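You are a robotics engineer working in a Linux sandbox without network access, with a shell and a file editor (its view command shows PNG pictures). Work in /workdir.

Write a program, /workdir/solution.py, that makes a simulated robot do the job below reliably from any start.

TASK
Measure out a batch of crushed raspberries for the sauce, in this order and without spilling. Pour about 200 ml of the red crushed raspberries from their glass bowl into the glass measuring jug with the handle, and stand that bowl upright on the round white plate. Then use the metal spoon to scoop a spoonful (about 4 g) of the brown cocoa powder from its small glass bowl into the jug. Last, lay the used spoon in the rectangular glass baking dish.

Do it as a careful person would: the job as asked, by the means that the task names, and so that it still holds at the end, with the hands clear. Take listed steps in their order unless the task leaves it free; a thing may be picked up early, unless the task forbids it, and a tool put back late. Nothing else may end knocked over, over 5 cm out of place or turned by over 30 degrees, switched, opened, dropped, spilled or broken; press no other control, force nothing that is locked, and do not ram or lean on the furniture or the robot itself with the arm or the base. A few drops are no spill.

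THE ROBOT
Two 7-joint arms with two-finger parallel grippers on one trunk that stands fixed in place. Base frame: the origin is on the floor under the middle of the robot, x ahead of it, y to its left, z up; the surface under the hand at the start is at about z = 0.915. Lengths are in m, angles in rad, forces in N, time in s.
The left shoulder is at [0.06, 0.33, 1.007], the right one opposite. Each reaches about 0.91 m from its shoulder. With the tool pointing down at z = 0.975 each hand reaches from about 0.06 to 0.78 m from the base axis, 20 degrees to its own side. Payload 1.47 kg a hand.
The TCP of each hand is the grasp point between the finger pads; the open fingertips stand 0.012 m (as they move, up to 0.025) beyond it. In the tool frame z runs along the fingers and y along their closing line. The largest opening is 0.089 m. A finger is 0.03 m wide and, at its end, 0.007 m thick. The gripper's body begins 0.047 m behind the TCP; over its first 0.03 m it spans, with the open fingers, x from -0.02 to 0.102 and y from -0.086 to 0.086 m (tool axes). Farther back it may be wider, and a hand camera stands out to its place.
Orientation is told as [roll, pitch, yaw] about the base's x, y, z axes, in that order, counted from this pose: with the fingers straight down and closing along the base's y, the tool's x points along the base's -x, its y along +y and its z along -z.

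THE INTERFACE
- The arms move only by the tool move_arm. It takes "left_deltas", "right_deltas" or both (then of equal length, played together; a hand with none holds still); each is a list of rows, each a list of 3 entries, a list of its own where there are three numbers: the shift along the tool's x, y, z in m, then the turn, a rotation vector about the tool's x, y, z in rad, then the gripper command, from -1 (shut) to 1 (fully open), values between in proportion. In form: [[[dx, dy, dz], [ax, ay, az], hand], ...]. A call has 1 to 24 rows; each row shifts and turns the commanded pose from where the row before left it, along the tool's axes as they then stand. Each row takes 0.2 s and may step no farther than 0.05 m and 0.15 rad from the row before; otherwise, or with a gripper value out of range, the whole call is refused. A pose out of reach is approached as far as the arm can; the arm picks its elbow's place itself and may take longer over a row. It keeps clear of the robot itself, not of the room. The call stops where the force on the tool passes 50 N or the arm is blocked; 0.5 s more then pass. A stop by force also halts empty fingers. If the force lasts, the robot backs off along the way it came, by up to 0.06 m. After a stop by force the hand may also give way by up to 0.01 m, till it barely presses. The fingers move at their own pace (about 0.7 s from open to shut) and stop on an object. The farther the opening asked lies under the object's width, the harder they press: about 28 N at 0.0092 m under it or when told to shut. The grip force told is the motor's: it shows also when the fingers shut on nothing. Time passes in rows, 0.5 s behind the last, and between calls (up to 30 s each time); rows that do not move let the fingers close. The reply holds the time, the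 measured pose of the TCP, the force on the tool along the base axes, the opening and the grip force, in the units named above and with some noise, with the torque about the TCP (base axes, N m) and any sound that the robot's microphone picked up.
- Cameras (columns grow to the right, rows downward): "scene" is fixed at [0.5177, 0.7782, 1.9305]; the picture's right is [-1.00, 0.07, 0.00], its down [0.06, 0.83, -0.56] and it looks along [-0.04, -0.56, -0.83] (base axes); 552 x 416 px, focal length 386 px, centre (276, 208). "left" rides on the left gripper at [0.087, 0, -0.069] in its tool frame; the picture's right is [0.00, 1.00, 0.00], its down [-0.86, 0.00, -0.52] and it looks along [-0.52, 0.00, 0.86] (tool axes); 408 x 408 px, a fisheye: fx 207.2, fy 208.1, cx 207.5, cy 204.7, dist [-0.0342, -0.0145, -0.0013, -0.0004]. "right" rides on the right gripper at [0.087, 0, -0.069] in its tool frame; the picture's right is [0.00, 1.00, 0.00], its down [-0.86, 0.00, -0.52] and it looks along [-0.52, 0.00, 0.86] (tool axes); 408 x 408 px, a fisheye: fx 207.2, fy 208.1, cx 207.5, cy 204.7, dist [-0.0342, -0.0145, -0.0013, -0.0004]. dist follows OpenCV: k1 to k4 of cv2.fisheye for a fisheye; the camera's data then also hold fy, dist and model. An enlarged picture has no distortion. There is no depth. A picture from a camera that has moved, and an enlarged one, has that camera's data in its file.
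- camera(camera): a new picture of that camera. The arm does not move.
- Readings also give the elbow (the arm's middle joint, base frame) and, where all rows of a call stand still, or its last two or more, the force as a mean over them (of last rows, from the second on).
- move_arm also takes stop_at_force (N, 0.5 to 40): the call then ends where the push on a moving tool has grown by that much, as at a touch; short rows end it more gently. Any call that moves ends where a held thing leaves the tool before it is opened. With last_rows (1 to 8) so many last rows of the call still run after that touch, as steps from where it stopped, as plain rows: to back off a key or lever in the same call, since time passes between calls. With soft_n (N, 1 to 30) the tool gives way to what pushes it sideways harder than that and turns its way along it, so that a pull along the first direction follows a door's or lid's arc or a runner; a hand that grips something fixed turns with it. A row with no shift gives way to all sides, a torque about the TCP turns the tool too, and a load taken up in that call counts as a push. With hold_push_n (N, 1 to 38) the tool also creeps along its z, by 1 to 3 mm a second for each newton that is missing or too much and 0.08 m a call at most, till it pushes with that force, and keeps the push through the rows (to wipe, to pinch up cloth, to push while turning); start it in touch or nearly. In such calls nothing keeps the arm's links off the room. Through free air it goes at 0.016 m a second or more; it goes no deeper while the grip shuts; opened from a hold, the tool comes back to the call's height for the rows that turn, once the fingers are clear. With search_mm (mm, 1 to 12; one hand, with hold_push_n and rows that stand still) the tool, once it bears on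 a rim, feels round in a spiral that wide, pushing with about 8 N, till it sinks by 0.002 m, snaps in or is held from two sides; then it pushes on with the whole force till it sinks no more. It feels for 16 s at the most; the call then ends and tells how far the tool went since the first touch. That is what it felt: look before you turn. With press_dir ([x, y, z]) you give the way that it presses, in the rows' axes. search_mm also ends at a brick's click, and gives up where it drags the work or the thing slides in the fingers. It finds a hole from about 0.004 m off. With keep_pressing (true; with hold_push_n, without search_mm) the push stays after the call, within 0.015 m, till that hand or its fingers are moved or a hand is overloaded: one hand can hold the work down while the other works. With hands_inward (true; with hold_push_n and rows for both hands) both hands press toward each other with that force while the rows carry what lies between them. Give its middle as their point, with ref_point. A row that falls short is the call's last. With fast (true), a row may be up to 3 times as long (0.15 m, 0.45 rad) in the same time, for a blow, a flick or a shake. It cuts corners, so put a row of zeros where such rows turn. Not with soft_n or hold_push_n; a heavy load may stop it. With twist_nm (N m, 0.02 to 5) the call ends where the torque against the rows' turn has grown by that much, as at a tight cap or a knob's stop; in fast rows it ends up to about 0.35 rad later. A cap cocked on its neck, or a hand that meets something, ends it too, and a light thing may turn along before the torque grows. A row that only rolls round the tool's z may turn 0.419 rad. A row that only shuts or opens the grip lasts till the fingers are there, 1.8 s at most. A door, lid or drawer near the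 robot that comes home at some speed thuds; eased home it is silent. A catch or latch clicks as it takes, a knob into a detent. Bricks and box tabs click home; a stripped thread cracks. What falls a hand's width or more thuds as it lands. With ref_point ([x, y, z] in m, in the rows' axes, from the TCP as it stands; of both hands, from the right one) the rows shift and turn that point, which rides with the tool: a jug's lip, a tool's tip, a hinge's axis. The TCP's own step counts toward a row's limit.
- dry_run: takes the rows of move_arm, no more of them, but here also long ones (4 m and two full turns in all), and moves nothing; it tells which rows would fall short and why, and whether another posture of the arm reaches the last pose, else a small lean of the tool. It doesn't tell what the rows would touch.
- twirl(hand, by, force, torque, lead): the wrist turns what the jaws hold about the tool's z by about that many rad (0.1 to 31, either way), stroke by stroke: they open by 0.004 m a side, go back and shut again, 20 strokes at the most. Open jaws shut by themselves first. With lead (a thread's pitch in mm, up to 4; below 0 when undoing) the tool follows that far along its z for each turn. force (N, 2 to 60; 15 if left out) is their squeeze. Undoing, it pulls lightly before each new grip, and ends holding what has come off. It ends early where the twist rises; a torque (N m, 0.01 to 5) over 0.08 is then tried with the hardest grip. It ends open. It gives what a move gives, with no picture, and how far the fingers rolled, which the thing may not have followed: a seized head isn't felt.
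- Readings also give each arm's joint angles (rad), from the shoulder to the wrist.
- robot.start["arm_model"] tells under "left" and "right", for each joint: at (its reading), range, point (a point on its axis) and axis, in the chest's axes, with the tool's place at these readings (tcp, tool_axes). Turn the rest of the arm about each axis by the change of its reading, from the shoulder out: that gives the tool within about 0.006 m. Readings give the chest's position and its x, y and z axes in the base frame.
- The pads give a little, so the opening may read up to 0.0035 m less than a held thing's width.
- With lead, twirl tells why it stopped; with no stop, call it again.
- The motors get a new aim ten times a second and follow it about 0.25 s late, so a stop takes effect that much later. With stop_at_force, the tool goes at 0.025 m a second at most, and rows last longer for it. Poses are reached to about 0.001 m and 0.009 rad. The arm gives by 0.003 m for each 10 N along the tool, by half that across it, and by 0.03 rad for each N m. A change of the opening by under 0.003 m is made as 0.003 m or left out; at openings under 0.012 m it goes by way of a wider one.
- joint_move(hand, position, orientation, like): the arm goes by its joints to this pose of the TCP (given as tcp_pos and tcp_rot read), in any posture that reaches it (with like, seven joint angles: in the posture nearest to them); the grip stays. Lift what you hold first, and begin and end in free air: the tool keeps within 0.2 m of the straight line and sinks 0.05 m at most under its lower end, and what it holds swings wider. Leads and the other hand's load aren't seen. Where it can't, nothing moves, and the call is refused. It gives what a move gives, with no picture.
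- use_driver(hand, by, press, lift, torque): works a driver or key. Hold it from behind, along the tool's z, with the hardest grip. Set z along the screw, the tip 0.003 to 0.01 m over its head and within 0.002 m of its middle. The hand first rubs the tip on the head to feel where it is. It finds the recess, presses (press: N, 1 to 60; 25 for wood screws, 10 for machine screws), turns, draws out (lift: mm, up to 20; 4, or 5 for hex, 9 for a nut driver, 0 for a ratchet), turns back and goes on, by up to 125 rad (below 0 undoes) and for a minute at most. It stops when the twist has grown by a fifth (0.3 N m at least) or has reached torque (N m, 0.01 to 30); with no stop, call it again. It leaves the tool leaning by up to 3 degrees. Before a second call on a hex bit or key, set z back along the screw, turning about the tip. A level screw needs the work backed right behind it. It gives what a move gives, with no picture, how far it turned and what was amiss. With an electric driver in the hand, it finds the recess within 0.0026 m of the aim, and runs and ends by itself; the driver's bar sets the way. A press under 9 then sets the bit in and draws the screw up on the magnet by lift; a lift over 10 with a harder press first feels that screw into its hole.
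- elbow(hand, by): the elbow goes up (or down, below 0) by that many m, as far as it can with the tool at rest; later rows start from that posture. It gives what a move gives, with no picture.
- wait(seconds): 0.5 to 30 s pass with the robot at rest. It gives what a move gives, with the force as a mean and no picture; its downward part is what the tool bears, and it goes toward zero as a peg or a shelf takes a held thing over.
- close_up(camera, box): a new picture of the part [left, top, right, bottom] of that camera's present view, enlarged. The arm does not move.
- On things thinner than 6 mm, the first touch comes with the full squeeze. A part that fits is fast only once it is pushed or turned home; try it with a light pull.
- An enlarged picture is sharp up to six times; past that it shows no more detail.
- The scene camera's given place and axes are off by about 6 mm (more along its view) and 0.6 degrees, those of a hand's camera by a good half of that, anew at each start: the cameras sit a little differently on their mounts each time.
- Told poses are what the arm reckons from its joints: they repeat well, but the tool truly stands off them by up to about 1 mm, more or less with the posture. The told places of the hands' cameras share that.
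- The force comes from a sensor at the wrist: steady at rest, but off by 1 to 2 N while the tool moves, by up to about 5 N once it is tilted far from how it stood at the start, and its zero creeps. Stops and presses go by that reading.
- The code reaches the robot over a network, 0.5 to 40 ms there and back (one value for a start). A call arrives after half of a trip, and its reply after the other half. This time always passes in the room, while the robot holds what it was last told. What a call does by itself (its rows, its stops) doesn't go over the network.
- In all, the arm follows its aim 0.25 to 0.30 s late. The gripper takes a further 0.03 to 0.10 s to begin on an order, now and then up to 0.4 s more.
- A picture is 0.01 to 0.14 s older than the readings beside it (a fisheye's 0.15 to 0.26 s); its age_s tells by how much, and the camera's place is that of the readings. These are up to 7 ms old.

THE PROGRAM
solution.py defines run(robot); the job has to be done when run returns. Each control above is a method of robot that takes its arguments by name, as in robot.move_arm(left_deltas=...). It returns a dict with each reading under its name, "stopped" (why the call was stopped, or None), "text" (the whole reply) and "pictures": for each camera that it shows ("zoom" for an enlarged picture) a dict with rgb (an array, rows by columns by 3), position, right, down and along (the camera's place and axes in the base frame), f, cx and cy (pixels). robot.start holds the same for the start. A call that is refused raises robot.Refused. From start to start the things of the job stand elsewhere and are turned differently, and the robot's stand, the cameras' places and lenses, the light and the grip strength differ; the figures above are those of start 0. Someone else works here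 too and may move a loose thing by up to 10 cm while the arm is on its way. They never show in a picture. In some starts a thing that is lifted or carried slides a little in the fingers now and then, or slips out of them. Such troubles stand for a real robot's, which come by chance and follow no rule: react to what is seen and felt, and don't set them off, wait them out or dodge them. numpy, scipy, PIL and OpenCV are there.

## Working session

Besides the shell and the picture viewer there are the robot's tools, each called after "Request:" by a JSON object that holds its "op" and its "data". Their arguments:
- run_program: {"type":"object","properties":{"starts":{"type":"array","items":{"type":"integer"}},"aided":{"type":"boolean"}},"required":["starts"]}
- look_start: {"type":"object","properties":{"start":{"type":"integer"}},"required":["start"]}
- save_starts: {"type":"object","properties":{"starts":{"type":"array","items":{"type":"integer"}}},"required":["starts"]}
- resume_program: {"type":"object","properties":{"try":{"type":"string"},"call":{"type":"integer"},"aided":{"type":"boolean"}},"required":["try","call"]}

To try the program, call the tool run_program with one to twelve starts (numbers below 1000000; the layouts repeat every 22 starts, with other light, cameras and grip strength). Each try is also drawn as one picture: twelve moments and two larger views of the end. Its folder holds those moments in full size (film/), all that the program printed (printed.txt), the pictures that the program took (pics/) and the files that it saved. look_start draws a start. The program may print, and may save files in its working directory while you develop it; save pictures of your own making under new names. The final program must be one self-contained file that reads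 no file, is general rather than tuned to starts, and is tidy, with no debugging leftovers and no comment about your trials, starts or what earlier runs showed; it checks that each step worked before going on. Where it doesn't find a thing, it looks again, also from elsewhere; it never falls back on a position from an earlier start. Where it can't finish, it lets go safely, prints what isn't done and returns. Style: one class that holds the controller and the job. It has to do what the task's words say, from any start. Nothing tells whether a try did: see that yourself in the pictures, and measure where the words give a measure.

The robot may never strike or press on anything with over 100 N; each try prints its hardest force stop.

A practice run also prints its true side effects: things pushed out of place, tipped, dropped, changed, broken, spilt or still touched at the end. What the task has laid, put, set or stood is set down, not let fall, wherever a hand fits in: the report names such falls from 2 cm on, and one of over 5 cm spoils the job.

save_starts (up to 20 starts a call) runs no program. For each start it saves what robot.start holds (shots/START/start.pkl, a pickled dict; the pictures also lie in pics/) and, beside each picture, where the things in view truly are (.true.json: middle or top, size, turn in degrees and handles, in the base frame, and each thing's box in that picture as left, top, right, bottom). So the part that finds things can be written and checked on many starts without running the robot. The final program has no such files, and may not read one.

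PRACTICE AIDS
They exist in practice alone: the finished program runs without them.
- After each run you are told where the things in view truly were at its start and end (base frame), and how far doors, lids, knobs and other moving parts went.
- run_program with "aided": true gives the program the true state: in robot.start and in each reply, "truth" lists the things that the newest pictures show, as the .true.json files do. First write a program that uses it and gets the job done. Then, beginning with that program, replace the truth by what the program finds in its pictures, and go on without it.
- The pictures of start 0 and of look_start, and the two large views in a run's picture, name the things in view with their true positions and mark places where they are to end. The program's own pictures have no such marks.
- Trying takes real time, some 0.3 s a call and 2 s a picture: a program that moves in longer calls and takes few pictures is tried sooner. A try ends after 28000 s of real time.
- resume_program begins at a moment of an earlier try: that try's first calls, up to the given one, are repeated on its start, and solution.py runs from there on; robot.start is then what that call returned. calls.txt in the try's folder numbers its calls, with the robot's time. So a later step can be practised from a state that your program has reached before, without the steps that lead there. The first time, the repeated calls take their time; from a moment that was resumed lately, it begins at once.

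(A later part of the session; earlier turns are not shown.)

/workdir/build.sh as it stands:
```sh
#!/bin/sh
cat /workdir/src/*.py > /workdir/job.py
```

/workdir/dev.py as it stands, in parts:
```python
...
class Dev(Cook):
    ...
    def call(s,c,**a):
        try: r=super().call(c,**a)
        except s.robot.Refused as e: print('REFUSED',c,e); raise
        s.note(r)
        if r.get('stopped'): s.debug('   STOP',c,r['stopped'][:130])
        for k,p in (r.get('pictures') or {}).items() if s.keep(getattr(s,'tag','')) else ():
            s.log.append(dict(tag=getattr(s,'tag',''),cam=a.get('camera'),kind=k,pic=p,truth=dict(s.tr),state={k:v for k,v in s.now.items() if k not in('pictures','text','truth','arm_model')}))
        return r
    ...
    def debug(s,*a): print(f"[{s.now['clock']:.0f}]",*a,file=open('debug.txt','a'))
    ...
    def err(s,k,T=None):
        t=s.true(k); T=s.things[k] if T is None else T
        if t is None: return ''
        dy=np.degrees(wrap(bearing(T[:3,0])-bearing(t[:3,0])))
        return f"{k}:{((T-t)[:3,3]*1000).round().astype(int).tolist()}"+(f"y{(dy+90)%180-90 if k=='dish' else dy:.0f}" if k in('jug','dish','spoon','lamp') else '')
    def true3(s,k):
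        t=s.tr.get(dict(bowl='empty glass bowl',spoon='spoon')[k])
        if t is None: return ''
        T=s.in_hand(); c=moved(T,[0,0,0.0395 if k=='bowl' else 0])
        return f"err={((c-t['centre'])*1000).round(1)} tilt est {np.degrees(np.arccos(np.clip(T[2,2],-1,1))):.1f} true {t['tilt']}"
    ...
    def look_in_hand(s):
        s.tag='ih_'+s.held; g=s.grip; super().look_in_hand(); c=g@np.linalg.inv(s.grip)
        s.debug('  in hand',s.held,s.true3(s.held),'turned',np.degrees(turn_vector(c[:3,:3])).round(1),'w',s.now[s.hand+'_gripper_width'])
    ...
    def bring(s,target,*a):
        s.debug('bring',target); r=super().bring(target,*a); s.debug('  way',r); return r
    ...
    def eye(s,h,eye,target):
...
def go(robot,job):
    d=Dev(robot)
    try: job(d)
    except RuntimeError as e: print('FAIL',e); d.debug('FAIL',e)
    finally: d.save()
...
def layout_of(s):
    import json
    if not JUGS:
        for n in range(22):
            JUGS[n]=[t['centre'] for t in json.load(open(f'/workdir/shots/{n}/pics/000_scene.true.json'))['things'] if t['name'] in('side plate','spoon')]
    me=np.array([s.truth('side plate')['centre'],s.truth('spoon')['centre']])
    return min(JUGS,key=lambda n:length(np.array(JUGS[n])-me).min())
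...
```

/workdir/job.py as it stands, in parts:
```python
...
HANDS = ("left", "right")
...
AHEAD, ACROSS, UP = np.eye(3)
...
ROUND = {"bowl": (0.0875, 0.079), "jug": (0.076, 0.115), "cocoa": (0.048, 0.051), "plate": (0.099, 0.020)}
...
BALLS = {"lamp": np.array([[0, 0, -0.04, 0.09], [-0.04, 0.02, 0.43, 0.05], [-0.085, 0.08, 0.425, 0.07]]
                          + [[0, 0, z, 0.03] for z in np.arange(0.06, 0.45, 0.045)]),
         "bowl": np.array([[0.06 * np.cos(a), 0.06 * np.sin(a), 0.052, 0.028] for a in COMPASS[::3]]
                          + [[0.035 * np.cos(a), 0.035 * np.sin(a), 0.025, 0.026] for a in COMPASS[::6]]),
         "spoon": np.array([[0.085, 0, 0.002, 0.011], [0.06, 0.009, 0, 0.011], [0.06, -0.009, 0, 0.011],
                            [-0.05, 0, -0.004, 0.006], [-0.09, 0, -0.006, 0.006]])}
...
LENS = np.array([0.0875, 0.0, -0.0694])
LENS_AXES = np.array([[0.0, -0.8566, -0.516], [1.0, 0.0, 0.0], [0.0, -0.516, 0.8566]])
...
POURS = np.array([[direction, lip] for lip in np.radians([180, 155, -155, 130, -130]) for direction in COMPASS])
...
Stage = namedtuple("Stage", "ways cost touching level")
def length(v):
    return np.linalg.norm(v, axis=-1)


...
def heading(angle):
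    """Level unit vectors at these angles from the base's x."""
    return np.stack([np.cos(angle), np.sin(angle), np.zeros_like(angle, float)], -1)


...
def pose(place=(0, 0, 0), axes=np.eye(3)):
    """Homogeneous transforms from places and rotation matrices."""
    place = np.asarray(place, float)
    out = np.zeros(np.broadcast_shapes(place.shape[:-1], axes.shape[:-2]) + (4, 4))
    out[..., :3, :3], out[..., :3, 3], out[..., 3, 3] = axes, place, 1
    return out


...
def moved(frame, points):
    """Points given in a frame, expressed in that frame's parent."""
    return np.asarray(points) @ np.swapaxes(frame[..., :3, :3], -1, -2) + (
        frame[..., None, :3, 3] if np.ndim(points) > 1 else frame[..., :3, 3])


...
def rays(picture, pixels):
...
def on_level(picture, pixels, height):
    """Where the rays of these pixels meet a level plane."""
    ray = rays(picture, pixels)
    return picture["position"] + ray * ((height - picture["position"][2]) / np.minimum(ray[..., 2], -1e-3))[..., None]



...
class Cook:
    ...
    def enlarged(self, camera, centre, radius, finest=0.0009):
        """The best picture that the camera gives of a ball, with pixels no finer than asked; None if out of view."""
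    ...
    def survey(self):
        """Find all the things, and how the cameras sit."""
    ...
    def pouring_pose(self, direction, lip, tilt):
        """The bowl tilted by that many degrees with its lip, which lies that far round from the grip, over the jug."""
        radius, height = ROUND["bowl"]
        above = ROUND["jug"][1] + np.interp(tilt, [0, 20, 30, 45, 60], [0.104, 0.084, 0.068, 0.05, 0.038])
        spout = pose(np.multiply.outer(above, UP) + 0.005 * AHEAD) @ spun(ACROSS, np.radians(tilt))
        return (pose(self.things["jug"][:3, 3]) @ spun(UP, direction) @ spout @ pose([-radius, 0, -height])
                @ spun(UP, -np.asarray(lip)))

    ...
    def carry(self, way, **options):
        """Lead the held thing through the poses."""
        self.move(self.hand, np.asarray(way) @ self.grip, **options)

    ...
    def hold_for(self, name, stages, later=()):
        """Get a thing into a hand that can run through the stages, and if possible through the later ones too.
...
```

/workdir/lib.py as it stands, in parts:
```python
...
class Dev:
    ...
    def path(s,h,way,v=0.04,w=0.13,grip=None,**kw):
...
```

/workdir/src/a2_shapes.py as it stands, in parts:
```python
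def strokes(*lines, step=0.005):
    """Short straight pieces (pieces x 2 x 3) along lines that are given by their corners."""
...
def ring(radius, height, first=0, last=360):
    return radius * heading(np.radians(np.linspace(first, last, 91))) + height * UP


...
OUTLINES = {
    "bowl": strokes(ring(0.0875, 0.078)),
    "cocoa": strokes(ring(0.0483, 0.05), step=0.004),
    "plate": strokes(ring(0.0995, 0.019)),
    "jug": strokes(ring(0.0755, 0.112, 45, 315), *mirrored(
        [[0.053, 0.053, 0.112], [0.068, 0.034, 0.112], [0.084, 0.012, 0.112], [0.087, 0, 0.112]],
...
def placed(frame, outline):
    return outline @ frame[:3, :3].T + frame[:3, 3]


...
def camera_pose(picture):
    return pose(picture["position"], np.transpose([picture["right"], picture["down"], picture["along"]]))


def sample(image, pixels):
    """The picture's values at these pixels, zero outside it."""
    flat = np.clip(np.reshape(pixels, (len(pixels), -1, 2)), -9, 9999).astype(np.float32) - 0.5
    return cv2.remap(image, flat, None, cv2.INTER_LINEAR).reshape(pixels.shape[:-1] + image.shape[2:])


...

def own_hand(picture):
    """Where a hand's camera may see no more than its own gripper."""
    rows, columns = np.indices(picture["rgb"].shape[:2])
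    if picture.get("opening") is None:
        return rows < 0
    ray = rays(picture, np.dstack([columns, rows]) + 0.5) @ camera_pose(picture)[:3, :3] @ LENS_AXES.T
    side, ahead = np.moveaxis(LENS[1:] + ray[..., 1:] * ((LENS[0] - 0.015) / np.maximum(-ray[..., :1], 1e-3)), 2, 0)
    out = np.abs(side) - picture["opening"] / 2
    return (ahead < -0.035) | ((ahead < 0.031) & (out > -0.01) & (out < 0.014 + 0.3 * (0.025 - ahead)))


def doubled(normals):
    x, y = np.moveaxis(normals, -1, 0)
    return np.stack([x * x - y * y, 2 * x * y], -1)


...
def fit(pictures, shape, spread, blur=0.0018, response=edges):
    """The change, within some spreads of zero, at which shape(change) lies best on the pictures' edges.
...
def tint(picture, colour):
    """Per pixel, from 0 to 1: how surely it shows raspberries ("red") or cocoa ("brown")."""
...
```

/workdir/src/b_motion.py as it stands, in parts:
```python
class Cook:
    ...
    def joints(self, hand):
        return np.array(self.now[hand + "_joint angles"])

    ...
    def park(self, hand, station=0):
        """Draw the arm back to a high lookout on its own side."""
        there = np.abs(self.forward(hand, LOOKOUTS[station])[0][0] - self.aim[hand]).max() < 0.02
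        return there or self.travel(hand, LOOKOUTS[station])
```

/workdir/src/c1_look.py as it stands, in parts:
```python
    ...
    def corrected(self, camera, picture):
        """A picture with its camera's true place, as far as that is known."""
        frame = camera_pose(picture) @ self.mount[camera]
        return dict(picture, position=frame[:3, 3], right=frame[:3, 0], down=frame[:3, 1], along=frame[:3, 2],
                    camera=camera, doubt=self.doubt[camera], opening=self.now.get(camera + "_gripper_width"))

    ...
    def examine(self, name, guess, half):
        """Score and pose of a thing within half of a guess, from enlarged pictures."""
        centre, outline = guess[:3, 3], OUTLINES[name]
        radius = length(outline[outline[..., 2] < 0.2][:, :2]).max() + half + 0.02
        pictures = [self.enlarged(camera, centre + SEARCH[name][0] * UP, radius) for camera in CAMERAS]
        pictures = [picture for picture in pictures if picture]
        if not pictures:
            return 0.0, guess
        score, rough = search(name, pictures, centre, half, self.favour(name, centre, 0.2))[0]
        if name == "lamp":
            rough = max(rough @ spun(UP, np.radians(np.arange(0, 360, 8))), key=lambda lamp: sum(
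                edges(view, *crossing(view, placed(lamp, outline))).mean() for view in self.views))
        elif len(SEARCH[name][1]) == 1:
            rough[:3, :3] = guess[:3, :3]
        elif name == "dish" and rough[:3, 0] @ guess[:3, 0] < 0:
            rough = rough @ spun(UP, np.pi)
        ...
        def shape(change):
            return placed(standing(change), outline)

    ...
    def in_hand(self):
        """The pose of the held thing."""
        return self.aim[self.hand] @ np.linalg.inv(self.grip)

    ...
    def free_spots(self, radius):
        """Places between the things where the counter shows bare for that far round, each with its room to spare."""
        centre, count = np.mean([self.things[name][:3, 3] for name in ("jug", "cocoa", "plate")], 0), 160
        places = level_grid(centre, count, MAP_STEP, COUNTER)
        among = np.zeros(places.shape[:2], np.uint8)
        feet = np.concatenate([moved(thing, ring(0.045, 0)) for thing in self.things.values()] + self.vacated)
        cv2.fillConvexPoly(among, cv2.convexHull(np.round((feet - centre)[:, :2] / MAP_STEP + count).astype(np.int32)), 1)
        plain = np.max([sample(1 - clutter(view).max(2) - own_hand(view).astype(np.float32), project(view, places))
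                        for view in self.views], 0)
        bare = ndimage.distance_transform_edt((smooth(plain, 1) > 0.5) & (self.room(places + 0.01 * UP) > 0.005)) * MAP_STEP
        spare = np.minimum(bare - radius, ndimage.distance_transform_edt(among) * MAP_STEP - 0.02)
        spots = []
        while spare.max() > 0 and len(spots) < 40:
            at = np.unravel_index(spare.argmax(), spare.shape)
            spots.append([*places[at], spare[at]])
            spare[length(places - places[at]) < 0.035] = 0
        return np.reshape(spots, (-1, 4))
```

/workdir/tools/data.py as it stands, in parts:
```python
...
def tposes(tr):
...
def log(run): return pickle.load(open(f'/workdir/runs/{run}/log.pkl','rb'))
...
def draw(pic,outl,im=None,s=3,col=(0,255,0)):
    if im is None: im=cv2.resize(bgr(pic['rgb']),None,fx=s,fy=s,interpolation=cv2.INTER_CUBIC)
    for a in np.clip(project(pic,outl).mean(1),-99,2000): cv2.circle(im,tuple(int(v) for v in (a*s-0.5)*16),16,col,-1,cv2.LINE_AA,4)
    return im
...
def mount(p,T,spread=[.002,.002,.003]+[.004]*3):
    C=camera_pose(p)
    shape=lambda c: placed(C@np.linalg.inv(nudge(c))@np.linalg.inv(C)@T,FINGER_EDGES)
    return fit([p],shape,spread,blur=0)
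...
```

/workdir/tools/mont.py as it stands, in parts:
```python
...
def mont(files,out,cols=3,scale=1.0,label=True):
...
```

View /workdir/view/a.png

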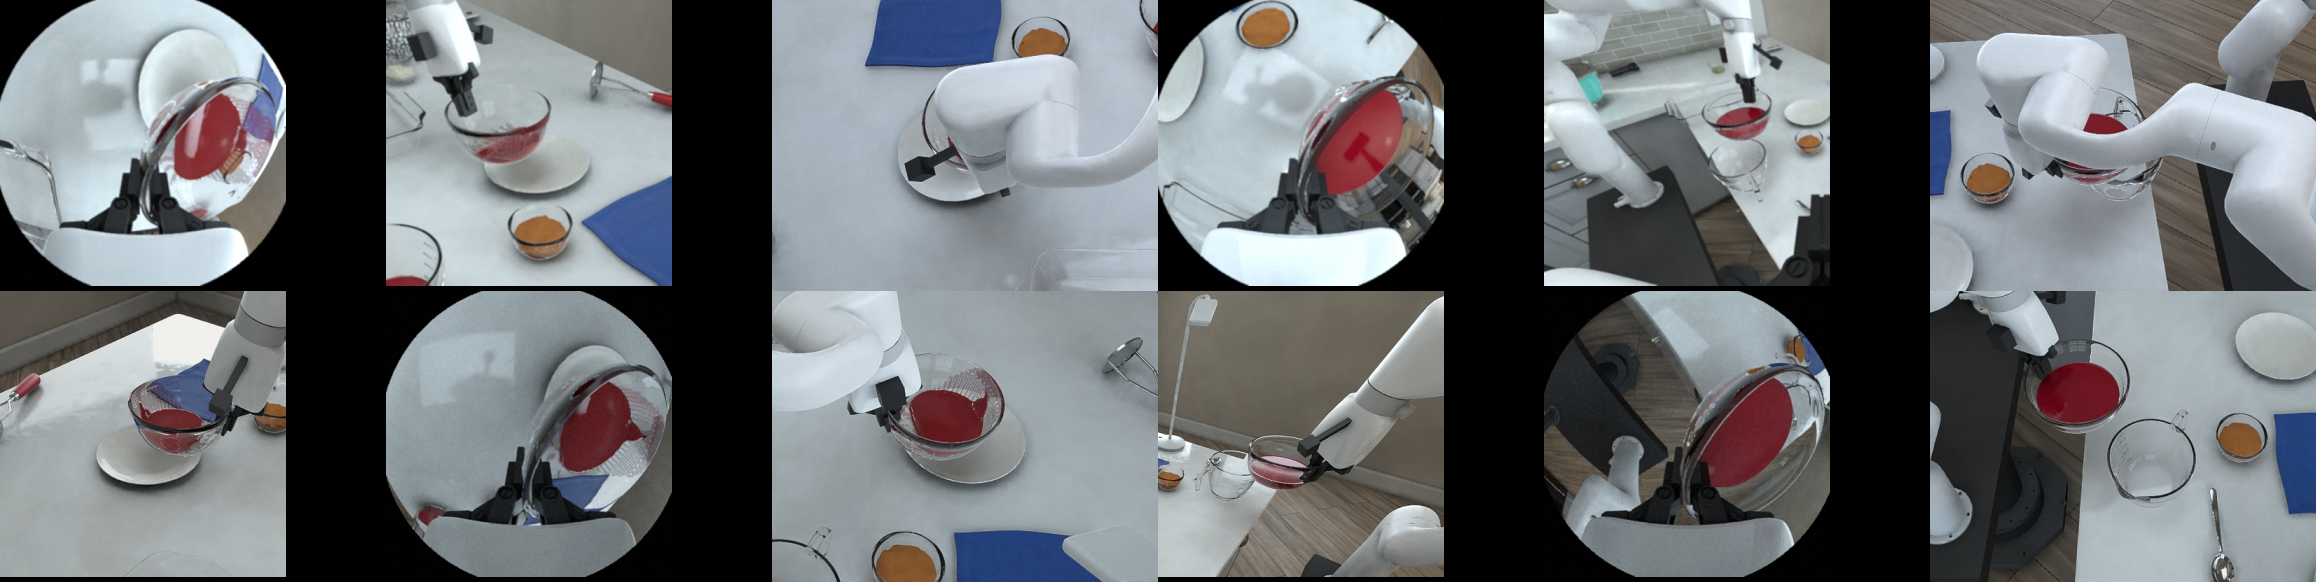

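```bash
cd /workdir && python - <<'EOF'
p='src/a2_shapes.py'; s=open(p).read()
a=s.index('def own_hand(picture):'); b=s.index('def doubled(')
s=s[:a]+'''def hidden(picture):
    """Where the picture may show no more than the robot and what it holds."""
    if "hidden" not in picture:
        rows, columns = picture["rgb"].shape[:2]
        x, y = np.meshgrid(*[np.linspace(0, size, size // 3) for size in (columns, rows)])
        ray = rays(picture, np.dstack([x, y]))
        balls = np.concatenate([picture.get(key, np.zeros((0, 4))) for key in ("arms", "load")])
        offset = balls[:, :3] - picture["position"]
        mask = (ray @ offset.T > np.sqrt(np.maximum(length(offset) ** 2 - balls[:, 3] ** 2, 0))).any(2)
        if picture.get("opening") is not None:
            ray = ray @ camera_pose(picture)[:3, :3] @ LENS_AXES.T
            side, ahead = np.moveaxis(LENS[1:] + ray[..., 1:] * ((LENS[0] - 0.015) / np.maximum(-ray[..., :1], 1e-3)), 2, 0)
            out = np.abs(side) - picture["opening"] / 2
            mask |= (ahead < -0.035) | ((ahead < 0.031) & (out > -0.01) & (out < 0.014 + 0.3 * (0.025 - ahead)))
        picture["hidden"] = cv2.resize(mask.astype(np.float32), (columns, rows)) > 0.5
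    return picture["hidden"]


'''+s[b:]
s=s.replace('own_hand(','hidden(')
open(p,'w').write(s)
p='src/c1_look.py'; s=open(p).read()
s=s.replace('own_hand(','hidden(')
s=s.replace('''        """A picture with its camera's true place, as far as that is known."""
        frame = camera_pose(picture) @ self.mount[camera]
''','''        """A picture with its camera's true place, as far as that is known, and with what blocks its view."""
        frame = camera_pose(picture) @ self.mount[camera]
        arms = [self.balls(hand, self.joints(hand), load=np.zeros((0, 4))) for hand in HANDS if hand != camera]
        picture = dict(picture, arms=np.concatenate([np.c_[centres[0], 0.85 * radii] for centres, radii in arms]))
        if self.held:
            picture["load"] = np.c_[moved(self.in_hand(), BALLS[self.held][:, :3]), BALLS[self.held][:, 3]]
''')
s=s.replace('''        pictures = [picture for picture in pictures if picture]

        def slid''','''        pictures = [dict(picture, load=np.zeros((0, 4))) for picture in pictures if picture]

        def slid''')
open(p,'w').write(s)
EOF
./build.sh; cd tools; cat > t24.py <<'EOF'
from data import *
import sys
ims=[]
def resp(p,pix,nr):
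    P=on_level(p,pix,p['T'][2,3]+0.112); open_=length(P[...,:2]-p['T'][:2,3])<0.070
    return np.abs(sample(tint(p,'red'),pix-1.5*nr)-sample(tint(p,'red'),pix+1.5*nr))*2*open_
for run in sys.argv[1:]:
    L=log(run)
    for tag in sorted({e['tag'] for e in L if e['tag'].startswith('L')}):
        if tag in('L0','L30'): continue
        pics=[]
        for e in L:
            if e['tag']==tag and e['kind']=='zoom':
                p=dict(e['pic']); T=tposes(e['truth'])['jug']
                d,s=fit([p],lambda d:placed(pose([*d,0])@T,OUTLINES['jug']),[.005,.005],blur=0.0006); p['position']=np.array(p['position'])-[*d,0]; p['T']=T; pics.append(p)
        sh=lambda d:placed(T,strokes(ring(1,0),step=0.05)*(0.05+d[1])+(0.03+d[0])*UP)
        o=''
        for P in ([pics[0]],[pics[1]],pics):
            d,s=fit(P,sh,[.008,.005],blur=0.0003,response=resp); o+=f"  {((d+[.03,.05])*1000).round(1)} {s.round(2)}"
        print(run,tag,o)
        if tag in('L40','L48','L55'):
            for p in pics: ims.append(draw(p,OUTLINES['jug']@T[:3,:3].T+T[:3,3],draw(p,sh(d),s=1),s=1,col=(255,0,0)))
mont(ims,'/workdir/view/a.png',6,0.7)
EOF
python t24.py 026_start0 026_start8
```

```text
026_start0 L40   [13.9 45.7] [0.36]  [ 7.7 50.6] [0.2]  [10.7 48.9] [0.34 0.19]
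026_start0 L44   [16.4 53. ] [0.5]  [19.7 53.5] [0.18]  [11.7 57.7] [0.43 0.1 ]
026_start0 L48   [30.8 49.8] [0.34]  [26.  56.6] [0.17]  [25.  57.3] [0.27 0.17]
026_start0 L52   [27.4 60.7] [0.35]  [27.5 59.5] [0.17]  [29.2 58.9] [0.33 0.16]
026_start0 L55   [37.2 52.3] [0.45]  [33.4 58.5] [0.17]  [29.9 60.6] [0.32 0.16]
026_start0 Lend   [29.9 58.9] [0.56]  [10.6 46.2] [0.21]  [29.8 59. ] [0.57 0.02]
026_start8 L40   [30. 50.] [0.]  [22.3 42.2] [0.44]  [22.3 42.2] [0.   0.44]
026_start8 L44   [30. 50.] [0.]  [29.1 48.5] [0.46]  [29.1 48.5] [0.   0.46]
026_start8 L48   [30. 50.] [0.]  [35.5 51.9] [0.49]  [35.5 51.9] [0.   0.49]
026_start8 L52   [30. 50.] [0.]  [39.2 53.1] [0.54]  [39.2 53.1] [0.   0.54]
026_start8 L55   [30. 50.] [0.]  [43.1 53.4] [0.46]  [43.1 53.4] [0.   0.46]
026_start8 Lend   [30. 50.] [0.]  [44.9 53.2] [0.45]  [44.9 53.2] [0.   0.45]
```

View /workdir/view/a.png

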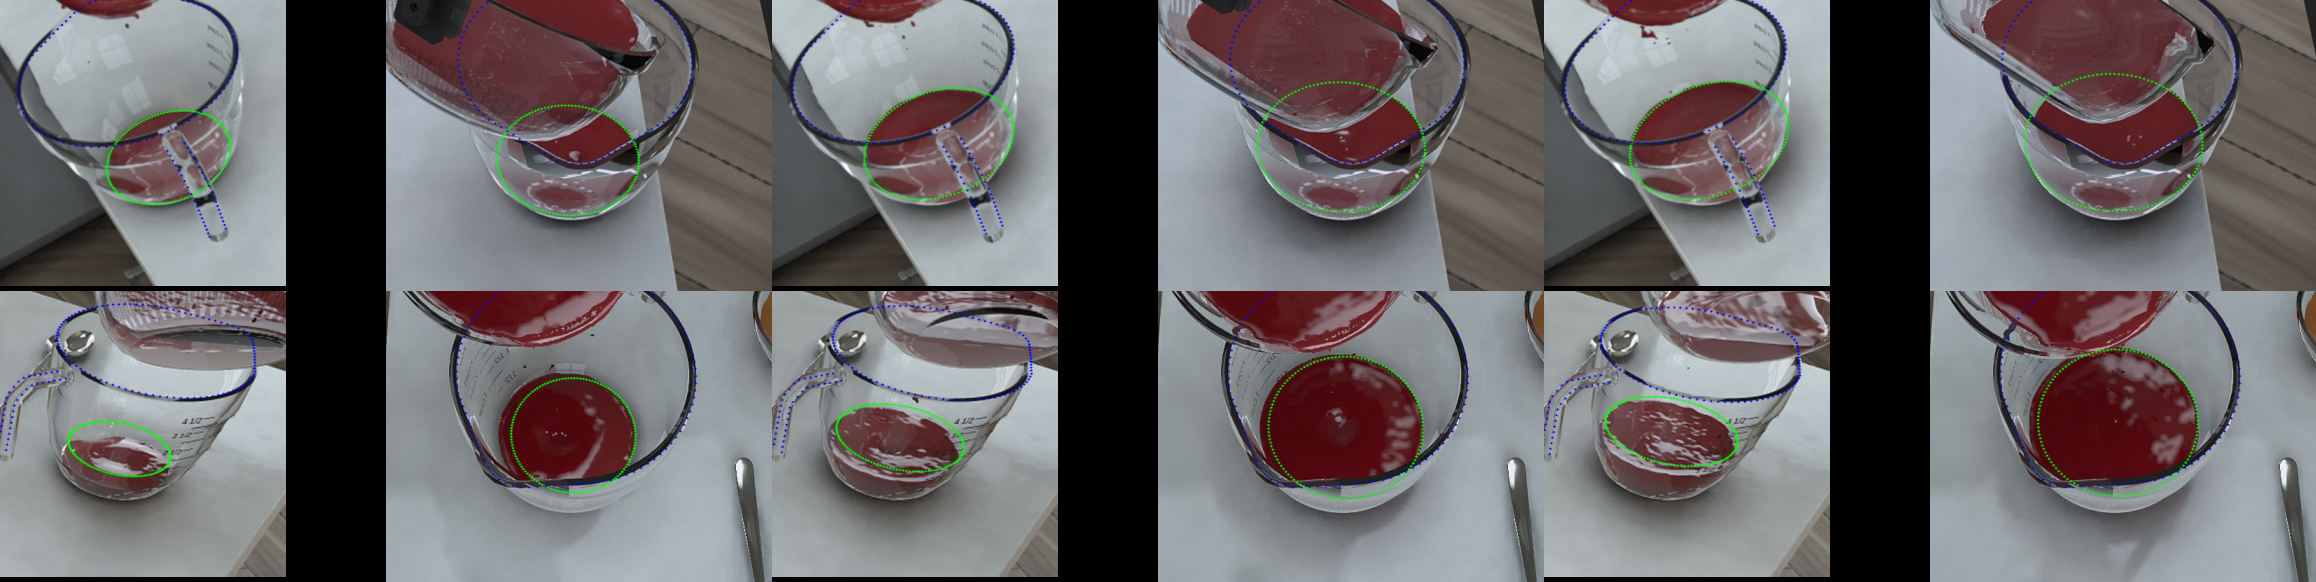

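```bash
cd /workdir && cat > solution.py <<'EOF'
import sys; sys.path.insert(0,'/workdir')
from dev import *
def run(robot): go(robot,job)
POUR=True
def dump(d):
    ROUND['jug2']=(0.1,0.115); d.things['jug2']=J=d.things['jug']
    d.things['jug']=pose(d.vacated[0].mean(0)-0.02*UP)
    direction,lip=POURS.T
    st=Stage(d.pouring_pose(direction[:,None],lip[:,None],np.array([0,18,36,54,70,85,100])),1.2*(np.pi-abs(lip))**2,('jug',),True)
    i=d.bring(None,lambda:st); d.carry(st.ways[i],spin=0.2,speed=0.08); d.call('wait',seconds=20)
def job(d):
    d.keep=lambda tag: tag[:1] in 'LNB' or tag=='ex_bowl'
    d.survey()
    d.debug(*[d.err(k) for k in d.things])
    d.hold_for("bowl",[d.pouring],[d.standing])
    if POUR:
        direction,lip=POURS[d.bring("jug",d.pouring,[d.standing])]
        other=HANDS[d.hand=='left']; J=d.things['jug'][:3,3]
        def pics(tag):
            d.tag=tag
            for c in (other,'scene'): d.enlarged(c,J+0.07*UP,0.12,0.0001)
        pics('L0')
        last=0; k=layout_of(d)%3
        for tilt in (30,46+k,(52,55,58)[k]):
            d.carry(d.pouring_pose(direction,lip,np.linspace(last,tilt,2+(tilt-last)//6)[1:]),spin=0.3 if tilt==30 else 0.1,speed=0.08); last=tilt
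            if tilt>30: d.call('wait',seconds=6); pics(f'L{tilt}'); d.debug(tilt,d.true3('bowl'))
        d.carry(d.pouring_pose(direction,lip,np.linspace(last,0,8)[1:]),spin=0.4,speed=0.1); d.look_in_hand()
    J=d.things['jug']; dump(d)
    if POUR:
        d.things['jug']=J; d.things.pop('jug2'); d.park(d.hand); J=J[:3,3]; pics('Lend')
        for a,el in ((0,85),(-150,55),(-30,55),(90,55)):
            e=np.radians(el)
            if d.eye(other,J+0.05*UP+0.3*(np.cos(e)*heading(np.radians(a))+np.sin(e)*UP),J+0.06*UP) is not None:
                d.tag='N'; d.enlarged(other,J+0.07*UP,0.12,0.0001)
EOF
```

```text
(no output)
```

Request:
{"op": "run_program", "data": {"starts": [198,199,200,201,202,203,204,205,206], "aided": true}}

```text
start 198: the program ran to its end; ended at 96 s after 89 calls; force stops 0; side effects: spare bowl is still touched; picture: runs/027_start198/film.png
truly, at the start (base frame, m): empty glass bowl middle [0.483, 0.183, 0.955], turned 89.0 degrees; glass measuring jug middle [0.384, -0.058, 0.972], turned 85.0 degrees; side plate middle [0.758, 0.149, 0.925], turned 93.0 degrees; spoon middle [0.477, -0.284, 0.924], turned -81.0 degrees; small bowl of cocoa middle [0.631, -0.032, 0.94], turned -6.0 degrees; glass baking dish middle [0.478, 0.482, 0.941], turned -4.0 degrees
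truly, at the end (base frame, m): empty glass bowl middle [0.451, 0.025, 1.071], turned 77.0 degrees; glass measuring jug middle [0.384, -0.058, 0.972], turned 85.0 degrees; side plate middle [0.758, 0.149, 0.925], turned 93.0 degrees; spoon middle [0.477, -0.284, 0.924], turned -81.0 degrees; small bowl of cocoa middle [0.631, -0.032, 0.94], turned -6.0 degrees; glass baking dish middle [0.478, 0.482, 0.941], turned -4.0 degrees; dish cloth middle [0.823, -0.138, 0.918], its own corners [[0.934, -0.252, 0.92], [0.939, -0.034, 0.918], [0.719, -0.028, 0.918], [0.714, -0.246, 0.918]], 100% lying open
truly, parts that move: baking drawer slides from 0 (shut) to 390 (open) mm: 0 at the start, 0 to 0 on the way, 0 at the end; bowl drawer slides from 0 (shut) to 390 (open) mm: 0 at the start, 0 to 0 on the way, 0 at the end
FAIL no way to carry the bowl to the counter

start 199: the program ran to its end; ended at 165 s after 108 calls; force stops 0; side effects: spare bowl tipped; spilled 133 ml or g; spare bowl is still touched; something was spilt; picture: runs/027_start199/film.png
truly, at the start (base frame, m): empty glass bowl middle [0.507, 0.059, 0.955], turned 4.0 degrees; glass measuring jug middle [0.468, -0.173, 0.972], turned -1.0 degrees; side plate middle [0.883, 0.161, 0.925], turned -174.0 degrees; spoon middle [0.644, -0.429, 0.924], turned 126.0 degrees; small bowl of cocoa middle [0.675, -0.16, 0.94], turned -51.0 degrees; glass baking dish middle [0.543, 0.387, 0.941], turned -73.0 degrees
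truly, at the end (base frame, m): empty glass bowl middle [0.422, 0.468, 1.296], turned 61.0 degrees; glass measuring jug middle [0.468, -0.173, 0.972], turned -1.0 degrees; side plate middle [0.883, 0.161, 0.925], turned -174.0 degrees; spoon middle [0.644, -0.429, 0.924], turned 126.0 degrees; small bowl of cocoa middle [0.675, -0.16, 0.94], turned -51.0 degrees; glass baking dish middle [0.543, 0.387, 0.941], turned -73.0 degrees
truly, parts that move: baking drawer slides from 0 (shut) to 390 (open) mm: 0 at the start, 0 to 0 on the way, 0 at the end

start 200: the program ran to its end; ended at 165 s after 112 calls; force stops 0; side effects: spare bowl tipped; spilled 118 ml or g; spare bowl is still touched; something was spilt; picture: runs/027_start200/film.png
truly, at the start (base frame, m): empty glass bowl middle [0.308, 0.099, 0.955], turned 15.0 degrees; glass measuring jug middle [0.38, -0.127, 0.972], turned 90.0 degrees; side plate middle [0.746, 0.011, 0.925], turned 175.0 degrees; spoon middle [0.492, -0.349, 0.924], turned 58.0 degrees; small bowl of cocoa middle [0.532, -0.118, 0.94], turned -100.0 degrees; glass baking dish middle [0.561, 0.39, 0.941], turned 174.0 degrees
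truly, at the end (base frame, m): empty glass bowl middle [0.305, 0.382, 1.301], turned 50.0 degrees; glass measuring jug middle [0.38, -0.127, 0.972], turned 90.0 degrees; side plate middle [0.746, 0.011, 0.925], turned 175.0 degrees; spoon middle [0.492, -0.349, 0.924], turned 58.0 degrees; small bowl of cocoa middle [0.532, -0.118, 0.94], turned -100.0 degrees; glass baking dish middle [0.561, 0.39, 0.941], turned 174.0 degrees

start 201: the program ran to its end; ended at 167 s after 108 calls; force stops 0; side effects: spare bowl tipped; spilled 163 ml or g; spare bowl is still touched; something was spilt; picture: runs/027_start201/film.png
truly, at the start (base frame, m): empty glass bowl middle [0.45, 0.15, 0.955], turned 90.0 degrees; glass measuring jug middle [0.43, -0.077, 0.972], turned 90.0 degrees; side plate middle [0.754, 0.044, 0.925], turned -91.0 degrees; spoon middle [0.389, -0.3, 0.924], turned 19.0 degrees; small bowl of cocoa middle [0.582, -0.139, 0.94], turned -165.0 degrees; glass baking dish middle [0.608, 0.399, 0.941], turned -174.0 degrees
truly, at the end (base frame, m): empty glass bowl middle [0.312, 0.374, 1.299], turned 82.0 degrees; glass measuring jug middle [0.43, -0.077, 0.972], turned 90.0 degrees; side plate middle [0.754, 0.044, 0.925], turned -91.0 degrees; spoon middle [0.389, -0.3, 0.924], turned 19.0 degrees; small bowl of cocoa middle [0.582, -0.139, 0.94], turned -165.0 degrees; glass baking dish middle [0.608, 0.399, 0.941], turned -174.0 degrees

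start 202: the program ran to its end; ended at 164 s after 107 calls; force stops 0; side effects: spare bowl tipped; spilled 135 ml or g; spare bowl is still touched; something was spilt; picture: runs/027_start202/film.png
truly, at the start (base frame, m): empty glass bowl middle [0.458, 0.311, 0.955], turned -84.0 degrees; glass measuring jug middle [0.38, 0.073, 0.972], turned 90.0 degrees; side plate middle [0.757, 0.259, 0.925], turned -55.0 degrees; spoon middle [0.348, -0.242, 0.924], turned 165.0 degrees; small bowl of cocoa middle [0.55, 0.07, 0.94], turned 180.0 degrees; glass baking dish middle [0.45, 0.55, 0.941], turned 180.0 degrees
truly, at the end (base frame, m): empty glass bowl middle [0.306, 0.382, 1.302], turned -109.0 degrees; glass measuring jug middle [0.38, 0.073, 0.972], turned 90.0 degrees; side plate middle [0.757, 0.259, 0.925], turned -55.0 degrees; spoon middle [0.348, -0.242, 0.924], turned 165.0 degrees; small bowl of cocoa middle [0.55, 0.07, 0.94], turned 180.0 degrees; glass baking dish middle [0.45, 0.55, 0.941], turned 180.0 degrees

start 203: the program ran to its end; ended at 168 s after 107 calls; force stops 0; side effects: spare bowl tipped; spilled 116 ml or g; spare bowl is still touched; something was spilt; picture: runs/027_start203/film.png
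truly, at the start (base frame, m): empty glass bowl middle [0.45, 0.019, 0.955], turned 7.0 degrees; glass measuring jug middle [0.534, -0.229, 0.972], turned -10.0 degrees; side plate middle [0.856, -0.019, 0.925], turned 54.0 degrees; spoon middle [0.441, -0.442, 0.924], turned -125.0 degrees; small bowl of cocoa middle [0.647, -0.392, 0.94], turned 9.0 degrees; glass baking dish middle [0.54, 0.294, 0.941], turned -2.0 degrees
truly, at the end (base frame, m): empty glass bowl middle [0.419, -0.471, 1.304], turned -13.0 degrees; glass measuring jug middle [0.534, -0.229, 0.972], turned -10.0 degrees; side plate middle [0.856, -0.019, 0.925], turned 54.0 degrees; spoon middle [0.441, -0.442, 0.924], turned -125.0 degrees; small bowl of cocoa middle [0.647, -0.392, 0.94], turned 9.0 degrees; glass baking dish middle [0.54, 0.294, 0.941], turned -2.0 degrees; dish cloth middle [0.823, -0.338, 0.918], its own corners [[0.934, -0.452, 0.92], [0.939, -0.235, 0.918], [0.719, -0.228, 0.918], [0.714, -0.446, 0.918]], 100% lying open
NO VIEW left [ 0.7069 -0.3159  1.2107]

start 204: the program ran to its end; ended at 157 s after 106 calls; force stops 0; side effects: spare bowl tipped; spilled 148 ml or g; spare bowl is still touched; something was spilt; picture: runs/027_start204/film.png
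truly, at the start (base frame, m): empty glass bowl middle [0.55, 0.05, 0.955], turned 90.0 degrees; glass measuring jug middle [0.53, -0.177, 0.972], turned 90.0 degrees; side plate middle [0.885, -0.006, 0.925], turned -6.0 degrees; spoon middle [0.531, -0.486, 0.924], turned 176.0 degrees; small bowl of cocoa middle [0.701, -0.149, 0.94], turned -2.0 degrees; glass baking dish middle [0.64, 0.285, 0.941], turned -179.0 degrees
truly, at the end (base frame, m): empty glass bowl middle [0.418, -0.473, 1.296], turned 118.0 degrees; glass measuring jug middle [0.53, -0.177, 0.972], turned 90.0 degrees; side plate middle [0.885, -0.006, 0.925], turned -6.0 degrees; spoon middle [0.531, -0.486, 0.924], turned 176.0 degrees; small bowl of cocoa middle [0.701, -0.149, 0.94], turned -2.0 degrees; glass baking dish middle [0.64, 0.285, 0.941], turned -179.0 degrees; baking drawer middle [0.594, 0.225, 0.778], slid to 0.0 (shut 0.0, open 0.39); bowl drawer middle [0.594, -0.305, 0.778], slid to 0.0 (shut 0.0, open 0.39)
truly, parts that move: baking drawer slides from 0 (shut) to 390 (open) mm: 0 at the start, 0 to 0 on the way, 0 at the end; bowl drawer slides from 0 (shut) to 390 (open) mm: 0 at the start, 0 to 0 on the way, 0 at the end
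NO VIEW left [ 0.677  -0.2347  1.2107]

start 205: the program ran to its end; ended at 168 s after 107 calls; force stops 0; side effects: spare bowl tipped; spilled 136 ml or g; spare bowl is still touched; something was spilt; picture: runs/027_start205/film.png
truly, at the start (base frame, m): empty glass bowl middle [0.418, 0.068, 0.955], turned -175.0 degrees; glass measuring jug middle [0.523, -0.235, 0.972], turned -18.0 degrees; side plate middle [0.875, 0.025, 0.925], turned -174.0 degrees; spoon middle [0.459, -0.475, 0.924], turned 141.0 degrees; small bowl of cocoa middle [0.672, -0.068, 0.94], turned 180.0 degrees; glass baking dish middle [0.55, 0.3, 0.941], turned -180.0 degrees
truly, at the end (base frame, m): empty glass bowl middle [0.422, -0.468, 1.295], turned 170.0 degrees; glass measuring jug middle [0.523, -0.235, 0.972], turned -18.0 degrees; side plate middle [0.875, 0.025, 0.925], turned -174.0 degrees; spoon middle [0.459, -0.475, 0.924], turned 141.0 degrees; small bowl of cocoa middle [0.672, -0.068, 0.94], turned 180.0 degrees; glass baking dish middle [0.55, 0.3, 0.941], turned -180.0 degrees; dish cloth middle [0.823, -0.288, 0.918], its own corners [[0.934, -0.402, 0.92], [0.939, -0.184, 0.918], [0.719, -0.178, 0.918], [0.714, -0.396, 0.918]], 100% lying open
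truly, parts that move: baking drawer slides from 0 (shut) to 390 (open) mm: 0 at the start, 0 to 0 on the way, 0 at the end; bowl drawer slides from 0 (shut) to 390 (open) mm: 0 at the start, 0 to 0 on the way, 0 at the end
NO VIEW left [ 0.6973 -0.3346  1.2107]

start 206: the program ran to its end; ended at 168 s after 106 calls; force stops 0; side effects: spare bowl tipped; spilled 111 ml or g; spare bowl is still touched; something was spilt; picture: runs/027_start206/film.png
truly, at the start (base frame, m): empty glass bowl middle [0.55, 0.05, 0.955], turned 90.0 degrees; glass measuring jug middle [0.463, -0.261, 0.972], turned -120.0 degrees; side plate middle [0.806, 0.001, 0.925], turned 91.0 degrees; spoon middle [0.628, -0.439, 0.924], turned -89.0 degrees; small bowl of cocoa middle [0.685, -0.254, 0.94], turned -82.0 degrees; glass baking dish middle [0.491, 0.365, 0.941], turned 88.0 degrees
truly, at the end (base frame, m): empty glass bowl middle [0.417, -0.475, 1.3], turned 48.0 degrees; glass measuring jug middle [0.463, -0.261, 0.972], turned -120.0 degrees; side plate middle [0.806, 0.001, 0.925], turned 91.0 degrees; spoon middle [0.628, -0.439, 0.924], turned -89.0 degrees; small bowl of cocoa middle [0.685, -0.254, 0.94], turned -82.0 degrees; glass baking dish middle [0.491, 0.365, 0.941], turned 88.0 degrees
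truly, parts that move: baking drawer slides from 0 (shut) to 390 (open) mm: 0 at the start, 0 to 0 on the way, 0 at the end; bowl drawer slides from 0 (shut) to 390 (open) mm: 0 at the start, 0 to 0 on the way, 0 at the end
NO VIEW left [ 0.6013 -0.3698  1.2107]
```

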